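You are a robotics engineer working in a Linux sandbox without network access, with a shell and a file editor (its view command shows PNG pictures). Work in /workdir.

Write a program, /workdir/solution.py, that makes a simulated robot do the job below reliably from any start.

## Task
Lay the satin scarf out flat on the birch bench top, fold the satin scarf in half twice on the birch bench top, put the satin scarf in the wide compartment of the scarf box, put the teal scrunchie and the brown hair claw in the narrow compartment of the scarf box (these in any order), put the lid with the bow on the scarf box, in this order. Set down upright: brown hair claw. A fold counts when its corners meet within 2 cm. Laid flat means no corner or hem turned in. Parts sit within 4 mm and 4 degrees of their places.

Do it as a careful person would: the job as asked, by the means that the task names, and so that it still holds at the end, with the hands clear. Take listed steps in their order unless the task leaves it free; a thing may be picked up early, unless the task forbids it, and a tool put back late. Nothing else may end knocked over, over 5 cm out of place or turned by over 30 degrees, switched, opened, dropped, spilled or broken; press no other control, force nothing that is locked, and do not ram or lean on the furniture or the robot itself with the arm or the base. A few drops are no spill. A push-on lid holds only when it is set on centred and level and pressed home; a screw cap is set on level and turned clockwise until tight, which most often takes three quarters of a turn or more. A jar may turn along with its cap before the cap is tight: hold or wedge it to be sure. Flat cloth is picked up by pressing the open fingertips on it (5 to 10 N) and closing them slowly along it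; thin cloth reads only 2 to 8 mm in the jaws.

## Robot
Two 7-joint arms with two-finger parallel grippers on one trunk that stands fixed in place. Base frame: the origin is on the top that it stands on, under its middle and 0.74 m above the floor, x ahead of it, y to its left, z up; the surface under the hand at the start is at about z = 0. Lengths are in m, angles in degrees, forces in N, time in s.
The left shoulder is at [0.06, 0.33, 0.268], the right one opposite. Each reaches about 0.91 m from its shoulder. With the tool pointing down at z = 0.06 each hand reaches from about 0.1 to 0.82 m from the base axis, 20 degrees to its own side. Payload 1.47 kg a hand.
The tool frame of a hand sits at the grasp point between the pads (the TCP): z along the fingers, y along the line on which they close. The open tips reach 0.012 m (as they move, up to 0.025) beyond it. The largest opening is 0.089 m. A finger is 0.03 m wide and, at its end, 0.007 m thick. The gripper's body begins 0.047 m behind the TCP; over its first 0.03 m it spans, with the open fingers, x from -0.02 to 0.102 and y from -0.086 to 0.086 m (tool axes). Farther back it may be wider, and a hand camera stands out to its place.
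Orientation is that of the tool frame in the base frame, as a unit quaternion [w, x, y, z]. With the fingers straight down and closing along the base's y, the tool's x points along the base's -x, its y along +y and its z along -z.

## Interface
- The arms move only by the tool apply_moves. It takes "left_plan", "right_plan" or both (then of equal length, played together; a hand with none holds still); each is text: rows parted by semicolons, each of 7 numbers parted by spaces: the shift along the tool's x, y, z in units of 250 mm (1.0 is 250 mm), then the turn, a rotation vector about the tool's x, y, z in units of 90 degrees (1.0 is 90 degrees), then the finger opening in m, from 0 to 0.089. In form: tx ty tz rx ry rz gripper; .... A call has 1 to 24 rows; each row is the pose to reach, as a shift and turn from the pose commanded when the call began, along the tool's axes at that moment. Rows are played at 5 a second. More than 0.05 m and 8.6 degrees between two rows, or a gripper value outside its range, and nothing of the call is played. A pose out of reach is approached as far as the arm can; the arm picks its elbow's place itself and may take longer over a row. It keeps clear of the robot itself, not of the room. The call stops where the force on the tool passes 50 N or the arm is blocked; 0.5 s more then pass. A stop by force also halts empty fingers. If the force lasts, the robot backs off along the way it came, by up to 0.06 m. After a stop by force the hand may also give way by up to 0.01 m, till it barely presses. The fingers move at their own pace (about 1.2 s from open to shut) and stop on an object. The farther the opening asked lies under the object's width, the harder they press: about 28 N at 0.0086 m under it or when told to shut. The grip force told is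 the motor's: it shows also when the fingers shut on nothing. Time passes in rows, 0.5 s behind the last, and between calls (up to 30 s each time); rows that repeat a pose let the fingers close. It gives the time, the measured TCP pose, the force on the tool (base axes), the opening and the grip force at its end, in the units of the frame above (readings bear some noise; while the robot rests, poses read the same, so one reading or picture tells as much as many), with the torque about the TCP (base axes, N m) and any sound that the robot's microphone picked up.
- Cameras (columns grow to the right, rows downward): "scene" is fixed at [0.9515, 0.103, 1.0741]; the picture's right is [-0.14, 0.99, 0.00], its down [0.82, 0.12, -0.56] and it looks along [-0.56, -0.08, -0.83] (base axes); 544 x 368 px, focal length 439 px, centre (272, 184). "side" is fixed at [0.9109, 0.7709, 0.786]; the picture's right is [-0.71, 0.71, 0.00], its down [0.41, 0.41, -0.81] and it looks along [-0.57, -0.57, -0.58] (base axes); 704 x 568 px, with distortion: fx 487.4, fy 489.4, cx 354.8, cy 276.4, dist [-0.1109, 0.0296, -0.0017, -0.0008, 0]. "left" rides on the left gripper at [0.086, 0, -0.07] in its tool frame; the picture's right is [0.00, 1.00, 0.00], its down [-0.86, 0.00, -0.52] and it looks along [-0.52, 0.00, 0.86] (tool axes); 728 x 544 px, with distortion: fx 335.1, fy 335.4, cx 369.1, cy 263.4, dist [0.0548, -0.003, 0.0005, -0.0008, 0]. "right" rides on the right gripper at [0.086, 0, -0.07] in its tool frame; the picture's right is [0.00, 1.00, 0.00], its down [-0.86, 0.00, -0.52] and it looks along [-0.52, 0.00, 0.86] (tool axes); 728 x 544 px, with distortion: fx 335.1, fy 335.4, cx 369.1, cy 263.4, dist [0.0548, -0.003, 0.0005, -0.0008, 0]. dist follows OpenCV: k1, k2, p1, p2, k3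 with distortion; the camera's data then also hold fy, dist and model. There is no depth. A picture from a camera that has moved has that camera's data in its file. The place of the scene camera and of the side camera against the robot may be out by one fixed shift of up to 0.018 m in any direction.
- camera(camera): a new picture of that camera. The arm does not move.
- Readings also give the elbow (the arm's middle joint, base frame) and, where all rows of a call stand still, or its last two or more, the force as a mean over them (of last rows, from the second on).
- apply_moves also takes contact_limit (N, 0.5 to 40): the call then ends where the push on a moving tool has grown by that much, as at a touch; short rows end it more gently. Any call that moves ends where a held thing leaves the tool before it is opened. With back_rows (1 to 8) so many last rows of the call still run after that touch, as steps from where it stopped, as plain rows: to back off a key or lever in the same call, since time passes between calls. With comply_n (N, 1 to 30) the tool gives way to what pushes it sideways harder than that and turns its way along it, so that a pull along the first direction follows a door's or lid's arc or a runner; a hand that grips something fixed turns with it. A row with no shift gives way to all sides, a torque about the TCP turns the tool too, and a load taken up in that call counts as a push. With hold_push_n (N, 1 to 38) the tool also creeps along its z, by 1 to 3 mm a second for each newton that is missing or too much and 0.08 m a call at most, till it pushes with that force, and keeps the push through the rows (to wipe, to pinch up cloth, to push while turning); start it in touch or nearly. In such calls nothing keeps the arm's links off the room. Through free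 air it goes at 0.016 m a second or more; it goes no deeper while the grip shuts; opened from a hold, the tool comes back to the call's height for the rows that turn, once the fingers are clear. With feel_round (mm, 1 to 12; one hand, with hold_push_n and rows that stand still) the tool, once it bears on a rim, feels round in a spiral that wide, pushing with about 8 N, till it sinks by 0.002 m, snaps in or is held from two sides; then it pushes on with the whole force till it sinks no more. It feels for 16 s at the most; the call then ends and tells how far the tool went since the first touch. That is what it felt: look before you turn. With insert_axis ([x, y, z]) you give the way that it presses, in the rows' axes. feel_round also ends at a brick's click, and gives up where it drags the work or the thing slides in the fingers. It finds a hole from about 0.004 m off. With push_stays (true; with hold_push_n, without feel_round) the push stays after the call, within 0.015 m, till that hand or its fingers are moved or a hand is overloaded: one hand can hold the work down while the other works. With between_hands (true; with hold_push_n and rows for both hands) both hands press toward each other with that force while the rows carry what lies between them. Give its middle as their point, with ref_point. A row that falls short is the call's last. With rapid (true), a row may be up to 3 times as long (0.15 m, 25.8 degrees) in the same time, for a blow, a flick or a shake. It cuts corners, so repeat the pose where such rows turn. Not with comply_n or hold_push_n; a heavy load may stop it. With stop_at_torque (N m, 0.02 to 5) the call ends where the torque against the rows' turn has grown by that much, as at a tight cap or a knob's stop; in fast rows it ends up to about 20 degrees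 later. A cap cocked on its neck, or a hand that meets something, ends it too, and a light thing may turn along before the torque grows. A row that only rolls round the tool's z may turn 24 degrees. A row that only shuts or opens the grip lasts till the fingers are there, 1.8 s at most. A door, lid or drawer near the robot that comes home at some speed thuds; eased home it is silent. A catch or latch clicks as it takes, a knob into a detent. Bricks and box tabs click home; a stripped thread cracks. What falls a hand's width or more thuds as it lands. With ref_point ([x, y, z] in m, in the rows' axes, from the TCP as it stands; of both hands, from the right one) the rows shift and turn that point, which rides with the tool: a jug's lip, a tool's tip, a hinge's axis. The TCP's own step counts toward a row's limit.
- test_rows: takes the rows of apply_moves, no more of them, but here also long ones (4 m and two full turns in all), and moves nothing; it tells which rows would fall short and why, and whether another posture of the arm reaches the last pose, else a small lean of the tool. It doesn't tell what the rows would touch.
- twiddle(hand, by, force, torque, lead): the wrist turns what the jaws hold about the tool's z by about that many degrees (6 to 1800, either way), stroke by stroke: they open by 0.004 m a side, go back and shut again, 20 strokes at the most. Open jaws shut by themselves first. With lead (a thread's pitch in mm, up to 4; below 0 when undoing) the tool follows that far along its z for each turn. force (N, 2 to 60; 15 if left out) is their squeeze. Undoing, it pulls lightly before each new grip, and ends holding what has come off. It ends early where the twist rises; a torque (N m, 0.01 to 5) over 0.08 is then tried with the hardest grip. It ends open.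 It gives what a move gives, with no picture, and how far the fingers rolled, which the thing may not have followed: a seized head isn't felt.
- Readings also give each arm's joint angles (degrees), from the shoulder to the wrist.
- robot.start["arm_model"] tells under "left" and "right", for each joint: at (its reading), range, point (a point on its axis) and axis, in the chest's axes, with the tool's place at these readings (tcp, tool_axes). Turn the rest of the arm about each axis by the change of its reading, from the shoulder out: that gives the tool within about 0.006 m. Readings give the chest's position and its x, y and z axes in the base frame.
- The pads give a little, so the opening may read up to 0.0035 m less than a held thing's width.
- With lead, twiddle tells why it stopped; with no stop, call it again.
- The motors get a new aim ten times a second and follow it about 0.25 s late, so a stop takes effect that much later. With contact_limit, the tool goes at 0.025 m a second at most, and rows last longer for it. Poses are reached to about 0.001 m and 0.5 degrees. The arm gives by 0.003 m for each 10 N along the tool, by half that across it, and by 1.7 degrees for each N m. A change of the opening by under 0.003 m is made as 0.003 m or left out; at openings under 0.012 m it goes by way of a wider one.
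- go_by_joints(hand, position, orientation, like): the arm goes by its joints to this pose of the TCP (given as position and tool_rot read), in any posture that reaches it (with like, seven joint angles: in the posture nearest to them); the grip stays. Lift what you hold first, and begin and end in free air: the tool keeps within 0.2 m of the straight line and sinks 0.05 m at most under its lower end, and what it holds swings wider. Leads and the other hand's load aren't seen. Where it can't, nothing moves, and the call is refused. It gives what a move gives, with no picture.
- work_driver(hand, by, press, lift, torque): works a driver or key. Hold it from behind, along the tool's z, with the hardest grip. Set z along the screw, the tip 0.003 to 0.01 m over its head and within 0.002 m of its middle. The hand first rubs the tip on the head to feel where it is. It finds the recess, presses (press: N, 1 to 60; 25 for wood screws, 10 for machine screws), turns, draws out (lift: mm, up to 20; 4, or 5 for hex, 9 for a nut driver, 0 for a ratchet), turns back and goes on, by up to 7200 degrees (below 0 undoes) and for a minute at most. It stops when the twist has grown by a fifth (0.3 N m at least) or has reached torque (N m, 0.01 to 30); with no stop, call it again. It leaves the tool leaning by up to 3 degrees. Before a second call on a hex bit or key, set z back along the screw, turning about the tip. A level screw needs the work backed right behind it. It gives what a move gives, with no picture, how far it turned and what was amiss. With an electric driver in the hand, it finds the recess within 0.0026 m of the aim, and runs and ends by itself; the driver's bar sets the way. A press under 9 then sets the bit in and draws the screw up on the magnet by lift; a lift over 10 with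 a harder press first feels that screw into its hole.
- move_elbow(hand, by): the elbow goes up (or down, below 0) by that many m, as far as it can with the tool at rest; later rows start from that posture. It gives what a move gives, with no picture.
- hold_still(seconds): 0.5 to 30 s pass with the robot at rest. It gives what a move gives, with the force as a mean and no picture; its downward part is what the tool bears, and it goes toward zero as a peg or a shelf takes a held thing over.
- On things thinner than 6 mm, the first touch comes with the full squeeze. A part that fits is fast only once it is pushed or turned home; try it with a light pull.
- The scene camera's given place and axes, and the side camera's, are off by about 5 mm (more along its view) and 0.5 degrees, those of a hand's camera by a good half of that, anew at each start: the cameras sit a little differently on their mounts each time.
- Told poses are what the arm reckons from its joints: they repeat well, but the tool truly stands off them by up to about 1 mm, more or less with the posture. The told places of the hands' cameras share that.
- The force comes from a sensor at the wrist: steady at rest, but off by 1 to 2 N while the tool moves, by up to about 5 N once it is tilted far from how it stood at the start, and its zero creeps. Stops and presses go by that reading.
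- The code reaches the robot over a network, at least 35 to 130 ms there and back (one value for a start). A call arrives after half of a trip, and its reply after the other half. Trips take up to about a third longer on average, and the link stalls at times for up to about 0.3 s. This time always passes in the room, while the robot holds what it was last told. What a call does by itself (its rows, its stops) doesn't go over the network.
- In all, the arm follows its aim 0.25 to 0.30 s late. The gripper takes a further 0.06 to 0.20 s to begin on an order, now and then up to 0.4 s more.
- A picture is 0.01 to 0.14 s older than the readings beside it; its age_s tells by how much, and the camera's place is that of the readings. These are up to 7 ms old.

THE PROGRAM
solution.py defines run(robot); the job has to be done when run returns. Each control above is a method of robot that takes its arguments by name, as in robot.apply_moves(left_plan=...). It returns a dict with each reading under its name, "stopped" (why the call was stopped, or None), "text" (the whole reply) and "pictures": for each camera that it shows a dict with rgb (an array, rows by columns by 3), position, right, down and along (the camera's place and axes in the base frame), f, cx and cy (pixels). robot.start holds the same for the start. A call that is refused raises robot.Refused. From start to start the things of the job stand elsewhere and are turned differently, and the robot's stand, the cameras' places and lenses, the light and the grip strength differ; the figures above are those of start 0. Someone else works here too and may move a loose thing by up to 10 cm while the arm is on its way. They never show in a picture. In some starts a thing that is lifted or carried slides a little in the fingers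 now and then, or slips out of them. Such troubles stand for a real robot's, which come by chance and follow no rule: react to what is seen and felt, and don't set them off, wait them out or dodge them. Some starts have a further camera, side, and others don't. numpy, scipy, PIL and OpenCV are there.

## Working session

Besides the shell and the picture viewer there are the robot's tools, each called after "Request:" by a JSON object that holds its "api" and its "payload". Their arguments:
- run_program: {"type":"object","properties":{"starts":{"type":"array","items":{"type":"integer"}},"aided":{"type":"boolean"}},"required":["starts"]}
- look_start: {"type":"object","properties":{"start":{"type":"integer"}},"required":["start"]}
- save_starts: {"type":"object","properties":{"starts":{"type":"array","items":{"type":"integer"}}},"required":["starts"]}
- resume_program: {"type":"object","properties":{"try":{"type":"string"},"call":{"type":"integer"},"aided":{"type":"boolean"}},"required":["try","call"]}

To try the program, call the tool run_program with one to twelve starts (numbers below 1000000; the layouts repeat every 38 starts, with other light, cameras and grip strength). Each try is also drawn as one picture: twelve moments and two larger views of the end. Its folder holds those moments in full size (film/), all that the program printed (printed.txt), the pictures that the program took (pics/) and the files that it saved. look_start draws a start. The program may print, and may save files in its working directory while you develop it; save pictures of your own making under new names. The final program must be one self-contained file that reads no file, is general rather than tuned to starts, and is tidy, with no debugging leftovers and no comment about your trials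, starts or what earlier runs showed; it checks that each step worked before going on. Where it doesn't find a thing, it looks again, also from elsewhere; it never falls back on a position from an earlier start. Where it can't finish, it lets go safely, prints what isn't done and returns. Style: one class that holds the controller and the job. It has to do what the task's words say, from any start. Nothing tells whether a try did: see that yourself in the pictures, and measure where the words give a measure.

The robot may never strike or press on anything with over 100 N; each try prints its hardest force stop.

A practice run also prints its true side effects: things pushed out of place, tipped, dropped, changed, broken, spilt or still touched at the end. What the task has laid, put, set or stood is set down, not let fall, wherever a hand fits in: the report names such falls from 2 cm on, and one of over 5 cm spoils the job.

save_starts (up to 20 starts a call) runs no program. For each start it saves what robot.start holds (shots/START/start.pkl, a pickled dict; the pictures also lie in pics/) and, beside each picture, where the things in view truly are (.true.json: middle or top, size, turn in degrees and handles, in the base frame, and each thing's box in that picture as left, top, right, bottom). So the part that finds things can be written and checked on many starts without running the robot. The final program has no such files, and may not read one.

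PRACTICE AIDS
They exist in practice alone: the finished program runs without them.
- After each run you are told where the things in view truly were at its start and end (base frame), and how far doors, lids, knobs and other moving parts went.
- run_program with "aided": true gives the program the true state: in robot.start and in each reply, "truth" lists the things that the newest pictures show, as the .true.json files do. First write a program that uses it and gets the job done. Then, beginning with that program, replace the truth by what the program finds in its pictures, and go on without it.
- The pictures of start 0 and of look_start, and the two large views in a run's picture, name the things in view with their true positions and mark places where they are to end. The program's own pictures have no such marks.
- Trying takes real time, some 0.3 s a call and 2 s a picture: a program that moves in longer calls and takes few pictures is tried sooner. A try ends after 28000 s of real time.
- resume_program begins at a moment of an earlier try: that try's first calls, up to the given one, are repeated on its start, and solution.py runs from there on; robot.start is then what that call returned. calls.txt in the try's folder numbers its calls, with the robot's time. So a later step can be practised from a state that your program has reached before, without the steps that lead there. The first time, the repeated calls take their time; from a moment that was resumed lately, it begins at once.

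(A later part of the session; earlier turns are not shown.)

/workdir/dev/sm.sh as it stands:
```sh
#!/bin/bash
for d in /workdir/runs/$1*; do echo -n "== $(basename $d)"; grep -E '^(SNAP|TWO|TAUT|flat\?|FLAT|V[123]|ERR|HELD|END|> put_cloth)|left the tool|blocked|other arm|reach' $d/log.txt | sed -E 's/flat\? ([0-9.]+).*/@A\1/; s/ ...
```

Request:
{"api": "run_program", "payload": {"starts": [3,10,18,19,27,28,32,35,15,9,11,6], "aided": true}}

```text
start 3: the program ran to its end; ended at 373 s after 181 calls; force stops 1, the hardest at 68 N; side effects: none; picture: runs/017_start3/film.png
truly, at the start (base frame, m): satin scarf middle [0.363, -0.017, 0.021], its own corners [[0.391, -0.078, 0.0], [0.435, 0.042, 0.0], [0.256, 0.061, 0.001], [0.25, -0.114, 0.0]], 29% lying open; birch bench top top [0.238, -0.03, 0.0], turned 90.0 degrees; wide compartment of the scarf box top [0.46, 0.335, 0.004], turned 90.0 degrees; teal scrunchie middle [0.241, 0.27, 0.014], its own corners [[0.251, 0.296, 0.015], [0.213, 0.275, 0.013], [0.24, 0.241, 0.013], [0.269, 0.277, 0.014]], 71% lying open; narrow compartment of the scarf box top [0.603, 0.335, 0.004], turned 90.0 degrees; brown hair claw middle [0.18, 0.212, 0.019], turned -129.0 degrees; scarf box middle [0.497, 0.335, 0.021], turned 90.0 degrees; scarf box lid middle [0.477, -0.421, 0.021], turned -85.0 degrees; small dish middle [0.21, 0.241, 0.005], turned -137.0 degrees
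truly, at the end (base frame, m): satin scarf middle [0.41, -0.042, 0.003], its own corners [[0.235, 0.01, 0.001], [0.579, 0.039, 0.004], [0.58, 0.04, 0.004], [0.234, 0.043, 0.0]], 50% lying open; birch bench top top [0.238, -0.03, 0.0], turned 90.0 degrees; wide compartment of the scarf box top [0.46, 0.335, 0.004], turned 90.0 degrees; teal scrunchie middle [0.241, 0.27, 0.014], its own corners [[0.251, 0.296, 0.015], [0.213, 0.275, 0.013], [0.24, 0.241, 0.013], [0.269, 0.277, 0.014]], 71% lying open; narrow compartment of the scarf box top [0.603, 0.335, 0.004], turned 90.0 degrees; brown hair claw middle [0.18, 0.212, 0.019], turned -129.0 degrees; scarf box middle [0.497, 0.335, 0.021], turned 90.0 degrees; scarf box lid middle [0.48, -0.599, 0.021], turned -90.0 degrees; small dish middle [0.21, 0.241, 0.005], turned -137.0 degrees

start 10: the program ran to its end; ended at 157 s after 99 calls; force stops 0; side effects: none; picture: runs/017_start10/film.png
truly, at the start (base frame, m): satin scarf middle [0.338, -0.074, 0.018], its own corners [[0.413, -0.152, 0.0], [0.434, 0.006, 0.001], [0.229, -0.042, 0.0], [0.281, -0.208, 0.0]], 36% lying open; birch bench top top [0.238, -0.03, 0.0], turned 90.0 degrees; wide compartment of the scarf box top [0.454, 0.218, 0.004], turned 91.0 degrees; teal scrunchie middle [0.253, 0.177, 0.014], its own corners [[0.28, 0.173, 0.015], [0.252, 0.206, 0.013], [0.225, 0.172, 0.013], [0.266, 0.151, 0.014]], 70% lying open; narrow compartment of the scarf box top [0.597, 0.22, 0.004], turned 91.0 degrees; brown hair claw middle [0.183, 0.225, 0.019], turned 153.0 degrees; scarf box middle [0.491, 0.218, 0.021], turned 91.0 degrees; scarf box lid middle [0.478, -0.446, 0.021], turned -84.0 degrees; red scrunchie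 middle [0.24, -0.464, 0.014], its own corners [[0.263, -0.48, 0.014], [0.26, -0.444, 0.013], [0.216, -0.446, 0.013], [0.217, -0.48, 0.014]], 71% lying open; pink hair claw middle [0.24, -0.546, 0.019], turned 90.0 degrees; order tray middle [0.195, -0.505, 0.006], turned 90.0 degrees
truly, at the end (base frame, m): satin scarf middle [0.455, 0.212, 0.01], its own corners [[0.356, 0.163, 0.007], [0.374, 0.116, 0.004], [0.367, 0.115, 0.005], [0.382, 0.138, 0.011]], 26% lying open; birch bench top top [0.238, -0.03, 0.0], turned 90.0 degrees; wide compartment of the scarf box top [0.454, 0.218, 0.004], turned 91.0 degrees; teal scrunchie middle [0.253, 0.177, 0.014], its own corners [[0.28, 0.173, 0.015], [0.252, 0.206, 0.013], [0.225, 0.172, 0.013], [0.266, 0.151, 0.014]], 70% lying open; narrow compartment of the scarf box top [0.597, 0.22, 0.004], turned 91.0 degrees; brown hair claw middle [0.183, 0.225, 0.019], turned 153.0 degrees; scarf box middle [0.491, 0.218, 0.021], turned 91.0 degrees; scarf box lid middle [0.479, -0.6, 0.021], turned -90.0 degrees; red scrunchie middle [0.24, -0.464, 0.014], its own corners [[0.263, -0.48, 0.014], [0.26, -0.444, 0.013], [0.216, -0.446, 0.013], [0.217, -0.48, 0.014]], 71% lying open; pink hair claw middle [0.24, -0.546, 0.019], turned 90.0 degrees; order tray middle [0.195, -0.505, 0.006], turned 90.0 degrees; ribbon reel middle [0.15, -0.464, 0.015], turned 90.0 degrees; hair pin tin middle [0.15, -0.546, 0.014], turned 90.0 degrees; small dish middle [0.218, 0.201, 0.005], turned 145.0 degrees

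start 18: the program ran to its end; ended at 186 s after 102 calls; force stops 1, the hardest at 50 N; side effects: none; picture: runs/017_start18/film.png
truly, at the start (base frame, m): satin scarf middle [0.357, 0.028, 0.021], its own corners [[0.419, -0.055, 0.0], [0.436, 0.082, 0.0], [0.275, 0.072, 0.0], [0.185, -0.021, 0.004]], 27% lying open; birch bench top top [0.238, -0.03, 0.0], turned 90.0 degrees; wide compartment of the scarf box top [0.512, 0.232, 0.004], turned -94.0 degrees; teal scrunchie middle [0.208, 0.261, 0.014], its own corners [[0.186, 0.278, 0.015], [0.195, 0.235, 0.013], [0.235, 0.252, 0.013], [0.209, 0.29, 0.014]], 72% lying open; narrow compartment of the scarf box top [0.368, 0.242, 0.004], turned -94.0 degrees; brown hair claw middle [0.246, 0.186, 0.019], turned -56.0 degrees; scarf box middle [0.475, 0.235, 0.021], turned -94.0 degrees; scarf box lid middle [0.47, -0.458, 0.021], turned -158.0 degrees; small dish middle [0.227, 0.223, 0.005], turned -64.0 degrees
truly, at the end (base frame, m): satin scarf middle [0.509, 0.229, 0.008], its own corners [[0.599, 0.289, 0.014], [0.598, 0.29, 0.009], [0.608, 0.316, 0.011], [0.587, 0.312, 0.014]], 27% lying open; birch bench top top [0.238, -0.03, 0.0], turned 90.0 degrees; wide compartment of the scarf box top [0.512, 0.232, 0.004], turned -94.0 degrees; teal scrunchie middle [0.208, 0.261, 0.014], its own corners [[0.186, 0.278, 0.015], [0.195, 0.235, 0.013], [0.235, 0.252, 0.013], [0.209, 0.29, 0.014]], 72% lying open; narrow compartment of the scarf box top [0.368, 0.242, 0.004], turned -94.0 degrees; brown hair claw middle [0.246, 0.186, 0.019], turned -56.0 degrees; scarf box middle [0.475, 0.235, 0.021], turned -94.0 degrees; scarf box lid middle [0.482, -0.601, 0.021], turned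 -91.0 degrees; red scrunchie middle [0.239, -0.465, 0.014], its own corners [[0.262, -0.481, 0.014], [0.259, -0.445, 0.014], [0.215, -0.447, 0.013], [0.216, -0.481, 0.014]], 71% lying open; pink hair claw middle [0.239, -0.546, 0.019], turned 90.0 degrees; order tray middle [0.194, -0.505, 0.006], turned 90.0 degrees; ribbon reel middle [0.149, -0.464, 0.015], turned 90.0 degrees; hair pin tin middle [0.149, -0.546, 0.014], turned 90.0 degrees; small dish middle [0.227, 0.223, 0.005], turned -64.0 degrees

start 19: the program ran to its end; ended at 134 s after 81 calls; force stops 0; side effects: none; picture: runs/017_start19/film.png
truly, at the start (base frame, m): satin scarf middle [0.321, -0.002, 0.017], its own corners [[0.407, -0.091, 0.002], [0.422, 0.046, 0.0], [0.202, 0.047, 0.0], [0.212, -0.162, 0.0]], 44% lying open; birch bench top top [0.238, -0.03, 0.0], turned 90.0 degrees; wide compartment of the scarf box top [0.525, 0.305, 0.004], turned -178.0 degrees; teal scrunchie middle [0.203, 0.326, 0.014], its own corners [[0.184, 0.346, 0.015], [0.185, 0.302, 0.013], [0.228, 0.312, 0.013], [0.208, 0.354, 0.014]], 73% lying open; narrow compartment of the scarf box top [0.52, 0.449, 0.004], turned -178.0 degrees; brown hair claw middle [0.228, 0.245, 0.019], turned -65.0 degrees; scarf box middle [0.524, 0.342, 0.021], turned -178.0 degrees; scarf box lid middle [0.482, -0.437, 0.021], turned -169.0 degrees; small dish middle [0.215, 0.285, 0.005], turned -73.0 degrees
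truly, at the end (base frame, m): satin scarf middle [0.505, -0.181, 0.004], its own corners [[0.631, -0.231, 0.003], [0.466, -0.132, 0.014], [0.587, -0.24, 0.024], [0.612, -0.238, 0.013]], 29% lying open; birch bench top top [0.238, -0.03, 0.0], turned 90.0 degrees; wide compartment of the scarf box top [0.525, 0.305, 0.004], turned -178.0 degrees; teal scrunchie middle [0.203, 0.326, 0.014], its own corners [[0.184, 0.346, 0.015], [0.185, 0.302, 0.013], [0.228, 0.312, 0.013], [0.208, 0.354, 0.014]], 73% lying open; narrow compartment of the scarf box top [0.52, 0.449, 0.004], turned -178.0 degrees; brown hair claw middle [0.228, 0.245, 0.019], turned -65.0 degrees; scarf box middle [0.524, 0.342, 0.021], turned -178.0 degrees; scarf box lid middle [0.48, -0.599, 0.021], turned -90.0 degrees; small dish middle [0.215, 0.285, 0.005], turned -73.0 degrees

start 27: the program ran to its end; ended at 200 s after 108 calls; force stops 0; side effects: none; picture: runs/017_start27/film.png
truly, at the start (base frame, m): satin scarf middle [0.367, -0.106, 0.017], its own corners [[0.437, -0.137, 0.0], [0.477, -0.033, 0.0], [0.238, -0.069, 0.0], [0.257, -0.214, 0.0]], 40% lying open; birch bench top top [0.238, -0.03, 0.0], turned 90.0 degrees; wide compartment of the scarf box top [0.435, 0.28, 0.004], turned 98.0 degrees; teal scrunchie middle [0.198, 0.23, 0.014], its own corners [[0.201, 0.202, 0.015], [0.226, 0.238, 0.013], [0.186, 0.255, 0.013], [0.177, 0.21, 0.014]], 72% lying open; narrow compartment of the scarf box top [0.577, 0.299, 0.004], turned 98.0 degrees; brown hair claw middle [0.226, 0.309, 0.019], turned 78.0 degrees; scarf box middle [0.472, 0.285, 0.021], turned 98.0 degrees; scarf box lid middle [0.476, -0.423, 0.021], turned -16.0 degrees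; small dish middle [0.212, 0.27, 0.005], turned 70.0 degrees
truly, at the end (base frame, m): satin scarf middle [0.433, 0.278, 0.009], its own corners [[0.366, 0.19, 0.013], [0.358, 0.203, 0.013], [0.342, 0.187, 0.015], [0.382, 0.17, 0.004]], 28% lying open; birch bench top top [0.238, -0.03, 0.0], turned 90.0 degrees; wide compartment of the scarf box top [0.435, 0.28, 0.004], turned 98.0 degrees; teal scrunchie middle [0.198, 0.23, 0.014], its own corners [[0.201, 0.202, 0.015], [0.226, 0.238, 0.013], [0.186, 0.255, 0.013], [0.177, 0.21, 0.014]], 72% lying open; narrow compartment of the scarf box top [0.577, 0.299, 0.004], turned 98.0 degrees; brown hair claw middle [0.226, 0.309, 0.019], turned 78.0 degrees; scarf box middle [0.472, 0.285, 0.021], turned 98.0 degrees; scarf box lid middle [0.479, -0.602, 0.021], turned -90.0 degrees; red scrunchie middle [0.24, -0.464, 0.014], its own corners [[0.263, -0.48, 0.014], [0.26, -0.444, 0.013], [0.216, -0.446, 0.013], [0.217, -0.48, 0.014]], 71% lying open; pink hair claw middle [0.24, -0.546, 0.019], turned 90.0 degrees; order tray middle [0.195, -0.505, 0.006], turned 90.0 degrees; ribbon reel middle [0.15, -0.464, 0.015], turned 90.0 degrees; hair pin tin middle [0.15, -0.546, 0.014], turned 90.0 degrees; small dish middle [0.212, 0.27, 0.005], turned 70.0 degrees

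start 28: the program ran to its end; ended at 128 s after 82 calls; force stops 0; side effects: none; picture: runs/017_start28/film.png
truly, at the start (base frame, m): satin scarf middle [0.391, 0.024, 0.02], its own corners [[0.419, -0.065, 0.0], [0.495, 0.056, 0.001], [0.32, 0.15, 0.003], [0.21, -0.007, 0.0]], 31% lying open; birch bench top top [0.238, -0.03, 0.0], turned 90.0 degrees; wide compartment of the scarf box top [0.443, 0.262, 0.004], turned 82.0 degrees; teal scrunchie middle [0.239, 0.146, 0.014], its own corners [[0.262, 0.13, 0.015], [0.25, 0.172, 0.013], [0.211, 0.153, 0.013], [0.24, 0.117, 0.014]], 73% lying open; narrow compartment of the scarf box top [0.585, 0.242, 0.004], turned 82.0 degrees; brown hair claw middle [0.196, 0.218, 0.019], turned 129.0 degrees; scarf box middle [0.48, 0.257, 0.021], turned 82.0 degrees; scarf box lid middle [0.469, -0.45, 0.021], turned -175.0 degrees; red scrunchie middle [0.24, -0.464, 0.014], its own corners [[0.263, -0.48, 0.014], [0.26, -0.444, 0.013], [0.216, -0.446, 0.013], [0.217, -0.48, 0.014]], 71% lying open; pink hair claw middle [0.24, -0.546, 0.019], turned 90.0 degrees; order tray middle [0.195, -0.505, 0.006], turned 90.0 degrees; ribbon reel middle [0.15, -0.464, 0.015], turned 90.0 degrees; hair pin tin middle [0.15, -0.546, 0.014], turned 90.0 degrees; small dish middle [0.217, 0.182, 0.005], turned 121.0 degrees
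truly, at the end (base frame, m): satin scarf middle [0.441, 0.255, 0.008], its own corners [[0.525, 0.194, 0.007], [0.508, 0.169, 0.011], [0.508, 0.148, 0.012], [0.509, 0.147, 0.012]], 27% lying open; birch bench top top [0.238, -0.03, 0.0], turned 90.0 degrees; wide compartment of the scarf box top [0.443, 0.262, 0.004], turned 82.0 degrees; teal scrunchie middle [0.239, 0.146, 0.014], its own corners [[0.262, 0.13, 0.015], [0.25, 0.172, 0.013], [0.211, 0.153, 0.013], [0.24, 0.117, 0.014]], 73% lying open; narrow compartment of the scarf box top [0.585, 0.242, 0.004], turned 82.0 degrees; brown hair claw middle [0.196, 0.218, 0.019], turned 129.0 degrees; scarf box middle [0.48, 0.257, 0.021], turned 82.0 degrees; scarf box lid middle [0.479, -0.6, 0.021], turned -90.0 degrees; red scrunchie middle [0.24, -0.464, 0.014], its own corners [[0.263, -0.48, 0.014], [0.26, -0.444, 0.013], [0.216, -0.446, 0.013], [0.217, -0.48, 0.014]], 71% lying open; pink hair claw middle [0.24, -0.546, 0.019], turned 90.0 degrees; order tray middle [0.195, -0.505, 0.006], turned 90.0 degrees; ribbon reel middle [0.15, -0.464, 0.015], turned 90.0 degrees; hair pin tin middle [0.15, -0.546, 0.014], turned 90.0 degrees; small dish middle [0.217, 0.182, 0.005], turned 121.0 degrees

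start 32: the program ran to its end; ended at 483 s after 224 calls; force stops 0; side effects: none; picture: runs/017_start32/film.png
truly, at the start (base frame, m): satin scarf middle [0.397, 0.012, 0.021], its own corners [[0.437, -0.054, 0.0], [0.471, 0.065, 0.0], [0.323, 0.058, 0.0], [0.255, -0.093, 0.0]], 30% lying open; birch bench top top [0.238, -0.03, 0.0], turned 90.0 degrees; wide compartment of the scarf box top [0.451, 0.233, 0.004], turned 91.0 degrees; teal scrunchie middle [0.236, 0.232, 0.014], its own corners [[0.236, 0.204, 0.015], [0.264, 0.238, 0.013], [0.227, 0.259, 0.013], [0.213, 0.215, 0.014]], 72% lying open; narrow compartment of the scarf box top [0.595, 0.235, 0.004], turned 91.0 degrees; brown hair claw middle [0.272, 0.308, 0.019], turned 72.0 degrees; scarf box middle [0.488, 0.234, 0.021], turned 91.0 degrees; scarf box lid middle [0.48, -0.419, 0.021], turned -30.0 degrees; small dish middle [0.254, 0.27, 0.005], turned 64.0 degrees
truly, at the end (base frame, m): satin scarf middle [0.425, -0.208, 0.004], its own corners [[0.513, -0.294, 0.0], [0.506, -0.297, 0.002], [0.513, -0.27, 0.011], [0.512, -0.267, 0.02]], 26% lying open; birch bench top top [0.238, -0.03, 0.0], turned 90.0 degrees; wide compartment of the scarf box top [0.451, 0.233, 0.004], turned 91.0 degrees; teal scrunchie middle [0.236, 0.232, 0.014], its own corners [[0.236, 0.204, 0.015], [0.264, 0.238, 0.013], [0.227, 0.259, 0.013], [0.213, 0.215, 0.014]], 72% lying open; narrow compartment of the scarf box top [0.595, 0.235, 0.004], turned 91.0 degrees; brown hair claw middle [0.272, 0.308, 0.019], turned 72.0 degrees; scarf box middle [0.488, 0.234, 0.021], turned 91.0 degrees; scarf box lid middle [0.479, -0.601, 0.021], turned -91.0 degrees; small dish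 middle [0.254, 0.27, 0.005], turned 64.0 degrees

start 35: the program ran to its end; ended at 205 s after 121 calls; force stops 0; side effects: none; picture: runs/017_start35/film.png
truly, at the start (base frame, m): satin scarf middle [0.375, -0.026, 0.018], its own corners [[0.445, -0.121, 0.0], [0.43, 0.035, 0.0], [0.278, 0.025, 0.0], [0.301, -0.148, 0.0]], 38% lying open; birch bench top top [0.238, -0.03, 0.0], turned 90.0 degrees; wide compartment of the scarf box top [0.448, 0.266, 0.004], turned 96.0 degrees; teal scrunchie middle [0.227, 0.164, 0.014], its own corners [[0.244, 0.142, 0.015], [0.247, 0.186, 0.013], [0.204, 0.18, 0.013], [0.219, 0.136, 0.014]], 73% lying open; narrow compartment of the scarf box top [0.591, 0.282, 0.004], turned 96.0 degrees; brown hair claw middle [0.212, 0.247, 0.019], turned 109.0 degrees; scarf box middle [0.485, 0.27, 0.021], turned 96.0 degrees; scarf box lid middle [0.483, -0.401, 0.021], turned 0.0 degrees; small dish middle [0.22, 0.206, 0.005], turned 101.0 degrees
truly, at the end (base frame, m): satin scarf middle [0.444, 0.264, 0.008], its own corners [[0.511, 0.358, 0.005], [0.529, 0.348, 0.007], [0.528, 0.353, 0.007], [0.493, 0.36, 0.008]], 26% lying open; birch bench top top [0.238, -0.03, 0.0], turned 90.0 degrees; wide compartment of the scarf box top [0.447, 0.266, 0.004], turned 96.0 degrees; teal scrunchie middle [0.227, 0.164, 0.014], its own corners [[0.244, 0.142, 0.015], [0.247, 0.186, 0.013], [0.204, 0.18, 0.013], [0.219, 0.136, 0.014]], 73% lying open; narrow compartment of the scarf box top [0.59, 0.282, 0.004], turned 96.0 degrees; brown hair claw middle [0.212, 0.247, 0.019], turned 109.0 degrees; scarf box middle [0.484, 0.27, 0.021], turned 96.0 degrees; scarf box lid middle [0.481, -0.598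, 0.021], turned -90.0 degrees; red scrunchie middle [0.24, -0.464, 0.014], its own corners [[0.263, -0.48, 0.014], [0.26, -0.444, 0.013], [0.216, -0.447, 0.013], [0.217, -0.48, 0.014]], 71% lying open; pink hair claw middle [0.24, -0.546, 0.019], turned 90.0 degrees; order tray middle [0.195, -0.505, 0.006], turned 90.0 degrees; ribbon reel middle [0.15, -0.464, 0.015], turned 90.0 degrees; hair pin tin middle [0.15, -0.546, 0.014], turned 90.0 degrees; small dish middle [0.22, 0.206, 0.005], turned 101.0 degrees

start 15: the program ran to its end; ended at 258 s after 124 calls; force stops 0; side effects: none; picture: runs/017_start15/film.png
truly, at the start (base frame, m): satin scarf middle [0.432, -0.074, 0.019], its own corners [[0.488, -0.088, 0.0], [0.487, 0.016, 0.001], [0.311, -0.068, 0.0], [0.426, -0.213, 0.0]], 36% lying open; birch bench top top [0.238, -0.03, 0.0], turned 90.0 degrees; wide compartment of the scarf box top [0.446, 0.242, 0.004], turned 91.0 degrees; teal scrunchie middle [0.236, 0.225, 0.014], its own corners [[0.225, 0.251, 0.015], [0.211, 0.209, 0.013], [0.254, 0.203, 0.013], [0.251, 0.249, 0.014]], 73% lying open; narrow compartment of the scarf box top [0.59, 0.244, 0.004], turned 91.0 degrees; brown hair claw middle [0.229, 0.141, 0.019], turned -87.0 degrees; scarf box middle [0.483, 0.243, 0.021], turned 91.0 degrees; scarf box lid middle [0.469, -0.389, 0.021], turned 85.0 degrees; small dish middle [0.232, 0.183, 0.005], turned -95.0 degrees
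truly, at the end (base frame, m): satin scarf middle [0.444, 0.243, 0.008], its own corners [[0.372, 0.163, 0.006], [0.362, 0.142, 0.004], [0.342, 0.188, 0.02], [0.378, 0.161, 0.011]], 28% lying open; birch bench top top [0.238, -0.03, 0.0], turned 90.0 degrees; wide compartment of the scarf box top [0.446, 0.245, 0.004], turned 90.0 degrees; teal scrunchie middle [0.236, 0.225, 0.014], its own corners [[0.225, 0.251, 0.015], [0.211, 0.209, 0.013], [0.254, 0.203, 0.013], [0.251, 0.249, 0.014]], 73% lying open; narrow compartment of the scarf box top [0.59, 0.246, 0.004], turned 90.0 degrees; brown hair claw middle [0.229, 0.141, 0.019], turned -87.0 degrees; scarf box middle [0.483, 0.245, 0.021], turned 90.0 degrees; scarf box lid middle [0.48, -0.601, 0.021], turned 90.0 degrees; red scrunchie middle [0.24, -0.464, 0.014], its own corners [[0.263, -0.48, 0.014], [0.26, -0.444, 0.013], [0.216, -0.447, 0.013], [0.217, -0.48, 0.014]], 71% lying open; pink hair claw middle [0.24, -0.546, 0.019], turned 90.0 degrees; order tray middle [0.195, -0.505, 0.006], turned 90.0 degrees; ribbon reel middle [0.15, -0.464, 0.015], turned 90.0 degrees; hair pin tin middle [0.15, -0.546, 0.014], turned 90.0 degrees; small dish middle [0.232, 0.183, 0.005], turned -95.0 degrees
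truly, parts that move: teal postal box right front ear turns from 90 (shut) to 0 (open) degrees: -0 at the start, -0 to -0 on the way, -0 at the end; teal postal box inner wall turns from 90 (shut) to 0 (open) degrees: 0 at the start, 0 to 0 on the way, 0 at the end; teal postal box front wall turns from 90 (shut) to 0 (open) degrees: -0 at the start, -0 to -0 on the way, -0 at the end; teal postal box right side turns from 90 (shut) to 0 (open) degrees: 0 at the start, 0 to 0 on the way, 0 at the end; teal postal box right back ear turns from 90 (shut) to 0 (open) degrees: 0 at the start, 0 to 0 on the way, 0 at the end

start 9: the program ran to its end; ended at 122 s after 74 calls; force stops 0; side effects: none; picture: runs/017_start9/film.png
truly, at the start (base frame, m): satin scarf middle [0.381, -0.076, 0.019], its own corners [[0.419, -0.139, 0.0], [0.445, 0.002, 0.0], [0.285, 0.046, 0.004], [0.313, -0.186, 0.0]], 30% lying open; birch bench top top [0.238, -0.03, 0.0], turned 90.0 degrees; wide compartment of the scarf box top [0.443, 0.296, 0.004], turned 80.0 degrees; teal scrunchie middle [0.222, 0.204, 0.014], its own corners [[0.225, 0.176, 0.015], [0.25, 0.212, 0.013], [0.21, 0.23, 0.013], [0.201, 0.184, 0.014]], 71% lying open; narrow compartment of the scarf box top [0.585, 0.271, 0.004], turned 80.0 degrees; brown hair claw middle [0.251, 0.283, 0.019], turned 78.0 degrees; scarf box middle [0.48, 0.29, 0.021], turned 80.0 degrees; scarf box lid middle [0.488, -0.352, 0.021], turned 13.0 degrees; small dish middle [0.237, 0.244, 0.005], turned 70.0 degrees
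truly, at the end (base frame, m): satin scarf middle [0.441, -0.073, 0.002], its own corners [[0.529, 0.1, 0.003], [0.535, 0.095, 0.0], [0.523, -0.241, 0.0], [0.515, -0.252, 0.002]], 50% lying open; birch bench top top [0.238, -0.03, 0.0], turned 90.0 degrees; wide compartment of the scarf box top [0.443, 0.296, 0.004], turned 80.0 degrees; teal scrunchie middle [0.222, 0.204, 0.014], its own corners [[0.225, 0.176, 0.015], [0.25, 0.212, 0.013], [0.21, 0.23, 0.013], [0.201, 0.184, 0.014]], 71% lying open; narrow compartment of the scarf box top [0.585, 0.271, 0.004], turned 80.0 degrees; brown hair claw middle [0.251, 0.283, 0.019], turned 78.0 degrees; scarf box middle [0.48, 0.29, 0.021], turned 80.0 degrees; scarf box lid middle [0.48, -0.6, 0.021], turned 90.0 degrees; red scrunchie middle [0.24, -0.464, 0.014], its own corners [[0.263, -0.48, 0.014], [0.26, -0.444, 0.013], [0.216, -0.447, 0.013], [0.217, -0.48, 0.014]], 71% lying open; pink hair claw middle [0.24, -0.546, 0.019], turned 90.0 degrees; order tray middle [0.195, -0.505, 0.006], turned 90.0 degrees; ribbon reel middle [0.15, -0.464, 0.015], turned 90.0 degrees; hair pin tin middle [0.15, -0.546, 0.014], turned 90.0 degrees; small dish middle [0.237, 0.244, 0.005], turned 70.0 degrees
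crash

start 11: the program ran to its end; ended at 271 s after 130 calls; force stops 0; side effects: none; picture: runs/017_start11/film.png
truly, at the start (base frame, m): satin scarf middle [0.315, -0.034, 0.018], its own corners [[0.351, -0.116, 0.0], [0.41, 0.004, 0.0], [0.243, 0.04, 0.0], [0.183, -0.134, 0.0]], 32% lying open; birch bench top top [0.238, -0.03, 0.0], turned 90.0 degrees; wide compartment of the scarf box top [0.534, 0.393, 0.004], turned 6.0 degrees; teal scrunchie middle [0.275, 0.151, 0.014], its own corners [[0.287, 0.125, 0.015], [0.299, 0.167, 0.013], [0.256, 0.171, 0.013], [0.261, 0.125, 0.014]], 71% lying open; narrow compartment of the scarf box top [0.548, 0.25, 0.004], turned 6.0 degrees; brown hair claw middle [0.278, 0.235, 0.019], turned 96.0 degrees; scarf box middle [0.537, 0.356, 0.021], turned 6.0 degrees; scarf box lid middle [0.49, -0.434, 0.021], turned -12.0 degrees; small dish middle [0.276, 0.193, 0.005], turned 88.0 degrees
truly, at the end (base frame, m): satin scarf middle [0.429, -0.051, 0.001], its own corners [[0.598, 0.131, 0.0], [0.609, -0.217, 0.002], [0.259, -0.232, 0.0], [0.253, 0.102, 0.0]], 97% lying open; birch bench top top [0.238, -0.03, 0.0], turned 90.0 degrees; wide compartment of the scarf box top [0.534, 0.393, 0.004], turned 6.0 degrees; teal scrunchie middle [0.315, -0.268, 0.009], its own corners [[0.338, -0.284, 0.011], [0.327, -0.241, 0.009], [0.288, -0.26, 0.009], [0.316, -0.297, 0.01]], 71% lying open; narrow compartment of the scarf box top [0.548, 0.25, 0.004], turned 6.0 degrees; brown hair claw middle [0.274, 0.23, 0.019], turned 91.0 degrees; scarf box middle [0.537, 0.356, 0.021], turned 6.0 degrees; scarf box lid middle [0.48, -0.6, 0.021], turned -90.0 degrees; small dish middle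 [0.269, 0.189, 0.005], turned 83.0 degrees

start 6: the program ran to its end; ended at 432 s after 237 calls; force stops 0; side effects: none; picture: runs/017_start6/film.png
truly, at the start (base frame, m): satin scarf middle [0.382, -0.043, 0.02], its own corners [[0.418, -0.114, 0.0], [0.442, 0.025, 0.0], [0.327, 0.11, 0.004], [0.228, -0.104, 0.0]], 32% lying open; birch bench top top [0.238, -0.03, 0.0], turned 90.0 degrees; wide compartment of the scarf box top [0.451, 0.248, 0.004], turned 94.0 degrees; teal scrunchie middle [0.216, 0.157, 0.014], its own corners [[0.22, 0.129, 0.015], [0.244, 0.166, 0.013], [0.203, 0.182, 0.013], [0.196, 0.136, 0.014]], 72% lying open; narrow compartment of the scarf box top [0.594, 0.257, 0.004], turned 94.0 degrees; brown hair claw middle [0.241, 0.237, 0.019], turned 81.0 degrees; scarf box middle [0.488, 0.251, 0.021], turned 94.0 degrees; scarf box lid middle [0.474, -0.387, 0.021], turned -174.0 degrees; small dish middle [0.229, 0.197, 0.005], turned 73.0 degrees
truly, at the end (base frame, m): satin scarf middle [0.422, -0.098, 0.002], its own corners [[0.607, -0.198, 0.009], [0.269, -0.102, 0.002], [0.251, 0.058, 0.0], [0.599, 0.047, 0.002]], 75% lying open; birch bench top top [0.238, -0.03, 0.0], turned 90.0 degrees; wide compartment of the scarf box top [0.451, 0.248, 0.004], turned 94.0 degrees; teal scrunchie middle [0.216, 0.157, 0.014], its own corners [[0.22, 0.129, 0.015], [0.244, 0.166, 0.013], [0.203, 0.182, 0.013], [0.196, 0.136, 0.014]], 72% lying open; narrow compartment of the scarf box top [0.594, 0.257, 0.004], turned 94.0 degrees; brown hair claw middle [0.241, 0.237, 0.019], turned 81.0 degrees; scarf box middle [0.488, 0.251, 0.021], turned 94.0 degrees; scarf box lid middle [0.481, -0.6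, 0.021], turned -90.0 degrees; red scrunchie middle [0.24, -0.464, 0.014], its own corners [[0.263, -0.48, 0.014], [0.26, -0.444, 0.013], [0.216, -0.446, 0.013], [0.217, -0.48, 0.014]], 71% lying open; pink hair claw middle [0.24, -0.546, 0.019], turned 90.0 degrees; order tray middle [0.195, -0.505, 0.006], turned 90.0 degrees; ribbon reel middle [0.15, -0.464, 0.015], turned 90.0 degrees; hair pin tin middle [0.15, -0.546, 0.014], turned 90.0 degrees
crash
```

```bash
cd /workdir/dev; for s in 3 10 18 19 27 28 32 35; do echo "== $s"; grep -E '^(SNAP (flat|lift|miss|free|before|boxed)|FLAT|V[12]|ERR|END)' ../runs/017_start$s/log.txt | sed -E 's/0\.([0-9])/.\1/g; s/, /,/g; s/sides.*\] //; s/SNAP//; s/^(V1 [a-z]+ [0-9.]+ \S+ \S+).*/\1/' ; done
```

```text
== 3
V2 (.038,-.003,0,0)
FLAT t= 98.3
V1 over 2.523 [-1.0,.027] 0
 flat [-343 4 -347 -2] [-170 -171 173 168]
 lift [-280 10 -278 -1] [-166 -166 171 173]
 free [6 28 1 4] [-171 -158 173 177]
ERR1 [.025,.336,.005,.344,.348,.333] .503
FLAT t= 337.2
V1 drape .953 [.047,-.999] [.0,1.0]
 free [-28 5 1 2] [176 176 -168 -169]
ERR1 [.345,.001,.346,.033,.346,.345] .491
END t=373 wall=2219
== 10
V2 (.038,-.003,0,1)
FLAT t= 84.6
V1 over .045 [.036,.999] 0
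 flat [-341 3 -343 -2] [-173 -177 174 175]
 lift [-276 12 -286 2] [-167 -171 174 181]
 free [-7 14 1 2] [-170 -170 179 182]
ERR1 [.352,.003,.349,.022,.349,.352] .495
V1 over 1.946 [-1.0,.005] 0
 flat [-352 -353 -1 -4] [-65 -86 -86 -85]
 lift [-287 -287 7 4] [-62 -80 -87 -86]
 free [0 -13 4 4] [-73 -87 -99 -98]
ERR2 [.022,.001,.026,.019,.021,.027] .262
 before [-4 -12 8 8] [16 -1 -8 -7]
ERR3 [.05,.007,.028,.036,.049,.024]
 boxed [-5 -30 17 18] [12 -13 4 -3]
END t=157 wall=1010
== 18
V2 (.038,-.003,22,0)
FLAT t= 96.9
V1 over 1.161 [.031,1.0] 22
 flat [-344 -1 -343 0] [-176 -171 175 172]
 lift [-280 5 -279 10] [-174 -175 172 169]
 free [-14 5 -12 12] [-175 -175 172 168]
ERR1 [.347,.019,.343,.025,.348,.344] .521
V1 over 1.733 [.999,-.04] 22
 flat [-351 -346 -3 -3] [65 89 86 67]
 lift [-286 -286 -11 -11] [62 84 82 62]
 free [0 -14 -4 -3] [61 82 85 65]
ERR2 [.011,.02,.012,.026,.025,.022] .262
 before [5 -9 1 2] [-12 9 12 -8]
ERR3 [.005,.028,.022,.026,.029,.025]
 boxed [2 -12 9 1] [-13 9 15 -12]
END t=186 wall=1084
== 19
V2 (.038,-.003,22,1)
FLAT t= 81.5
V1 over 2.564 [1.0,.021] 22
 flat [-344 1 -346 0] [-171 -171 171 171]
 lift [-278 6 -283 10] [-169 -171 171 170]
 free [-12 5 -10 13] [-168 -171 177 170]
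ERR1 [.341,.024,.345,.02,.349,.339] .499
V1 over 18.603 [.013,-1.0] 11.0
 flat [-348 -341 0 -3] [66 89 84 67]
 lift [-285 -339 3 1] [56 66 92 76]
 free [8 -102 -1 6] [63 -56 108 88]
ERR2 [.193,.162,.027,.023,.05,.18] .273
END t=134 wall=771
== 27
V2 (.04,.004,0,0)
FLAT t= 127.6
V1 over .177 [-.034,.999] 0
 flat [-339 5 -343 -2] [-169 -175 171 173]
 lift [-278 7 -285 -2] [-173 -173 170 175]
 free [4 14 -3 0] [-176 -172 175 173]
ERR1 [.011,.346,.003,.351,.349,.347] .49
V1 over 1.848 [-.998,-.065] 0
 flat [-350 -347 -1 0] [-76 -86 -83 -80]
 lift [-284 -283 3 4] [-72 -80 -84 -81]
 free [2 -12 5 8] [-82 -92 -93 -90]
ERR2 [.018,.018,.004,.015,.016,.02] .249
 before [0 -12 5 7] [8 -5 -3 0]
ERR3 [.015,.023,.045,.027,.024,.042]
 boxed [-2 -16 -2 20] [4 -2 -20 17]
END t=200 wall=1144
== 28
V2 (.04,.004,0,1)
FLAT t= 55.2
V1 over 3.105 [.065,-.998] 0
 flat [-341 -3 -341 5] [-169 -176 170 175]
 lift [-282 -1 -279 5] [-172 -174 170 177]
 free [-7 -1 7 12] [-177 -173 172 177]
ERR1 [.007,.349,.008,.35,.355,.344] .487
V1 over 8.989 [-1.0,-.022] 0
 flat [-350 -356 -6 -1] [77 81 84 78]
 lift [-288 -288 -1 5] [73 78 97 91]
 free [38 31 40 45] [71 74 93 88]
ERR2 [.008,.02,.007,.022,.021,.023] .264
 before [1 -6 0 6] [-10 -8 12 7]
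ERR3 [.03,.021,.001,.05,.049,.022]
 boxed [-4 -31 18 17] [-5 8 -1 -2]
END t=128 wall=840
== 32
V2 (.04,.004,22,0)
FLAT t= 165.2
V1 over 2.948 [.999,-.053] 22
 flat [-341 6 -350 -9] [-174 -170 171 171]
 lift [-279 16 -294 -12] [-173 -157 166 183]
 free [-3 24 0 -5] [-170 -154 181 187]
ERR1 [.009,.351,.032,.342,.356,.336] .512
FLAT t= 424.9
V1 drape 1.699 [-1.0,.017] [1.0,.0]
 free [2 8 -6 1] [172 173 -175 -175]
ERR1 [.007,.347,.009,.348,.347,.348] .514
V1 over 8.532 [-.015,-1.0] 11.0
 flat [-354 -355 -7 -7] [81 87 85 78]
 lift [-291 -302 -1 -1] [80 62 80 73]
 free [-24 -27 0 3] [83 82 83 76]
ERR2 [.008,.029,.01,.034,.026,.035] .263
END t=483 wall=2641
== 35
V2 (.04,.004,22,1)
FLAT t= 121.6
V1 over 1.322 [.046,.999] 22
 flat [-340 0 -337 1] [-172 -170 168 174]
 lift [-281 2 -282 3] [-171 -172 173 173]
 free [3 3 1 2] [-176 -174 177 174]
ERR1 [.353,.002,.348,.003,.351,.35] .496
V1 over 1.972 [.999,-.041] 22
 flat [-351 -348 0 2] [85 86 85 85]
 miss [-332 -338 8 10] [84 81 89 89]
ERR2 [.348,.002,.347,.002,.346,.349] .488
V1 over 2.075 [.999,-.037] 22
 flat [-347 -348 -1 1] [83 82 85 85]
 lift [-287 -289 3 5] [79 76 91 92]
 free [-3 -10 0 2] [84 80 93 94]
ERR2 [.011,.002,.016,.009,.01,.018] .253
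 before [0 -7 3 5] [-4 -7 5 6]
ERR3 [.021,.005,.036,.018,.018,.038]
 boxed [-4 -22 12 13] [4 8 -3 -8]
END t=205 wall=1239
```

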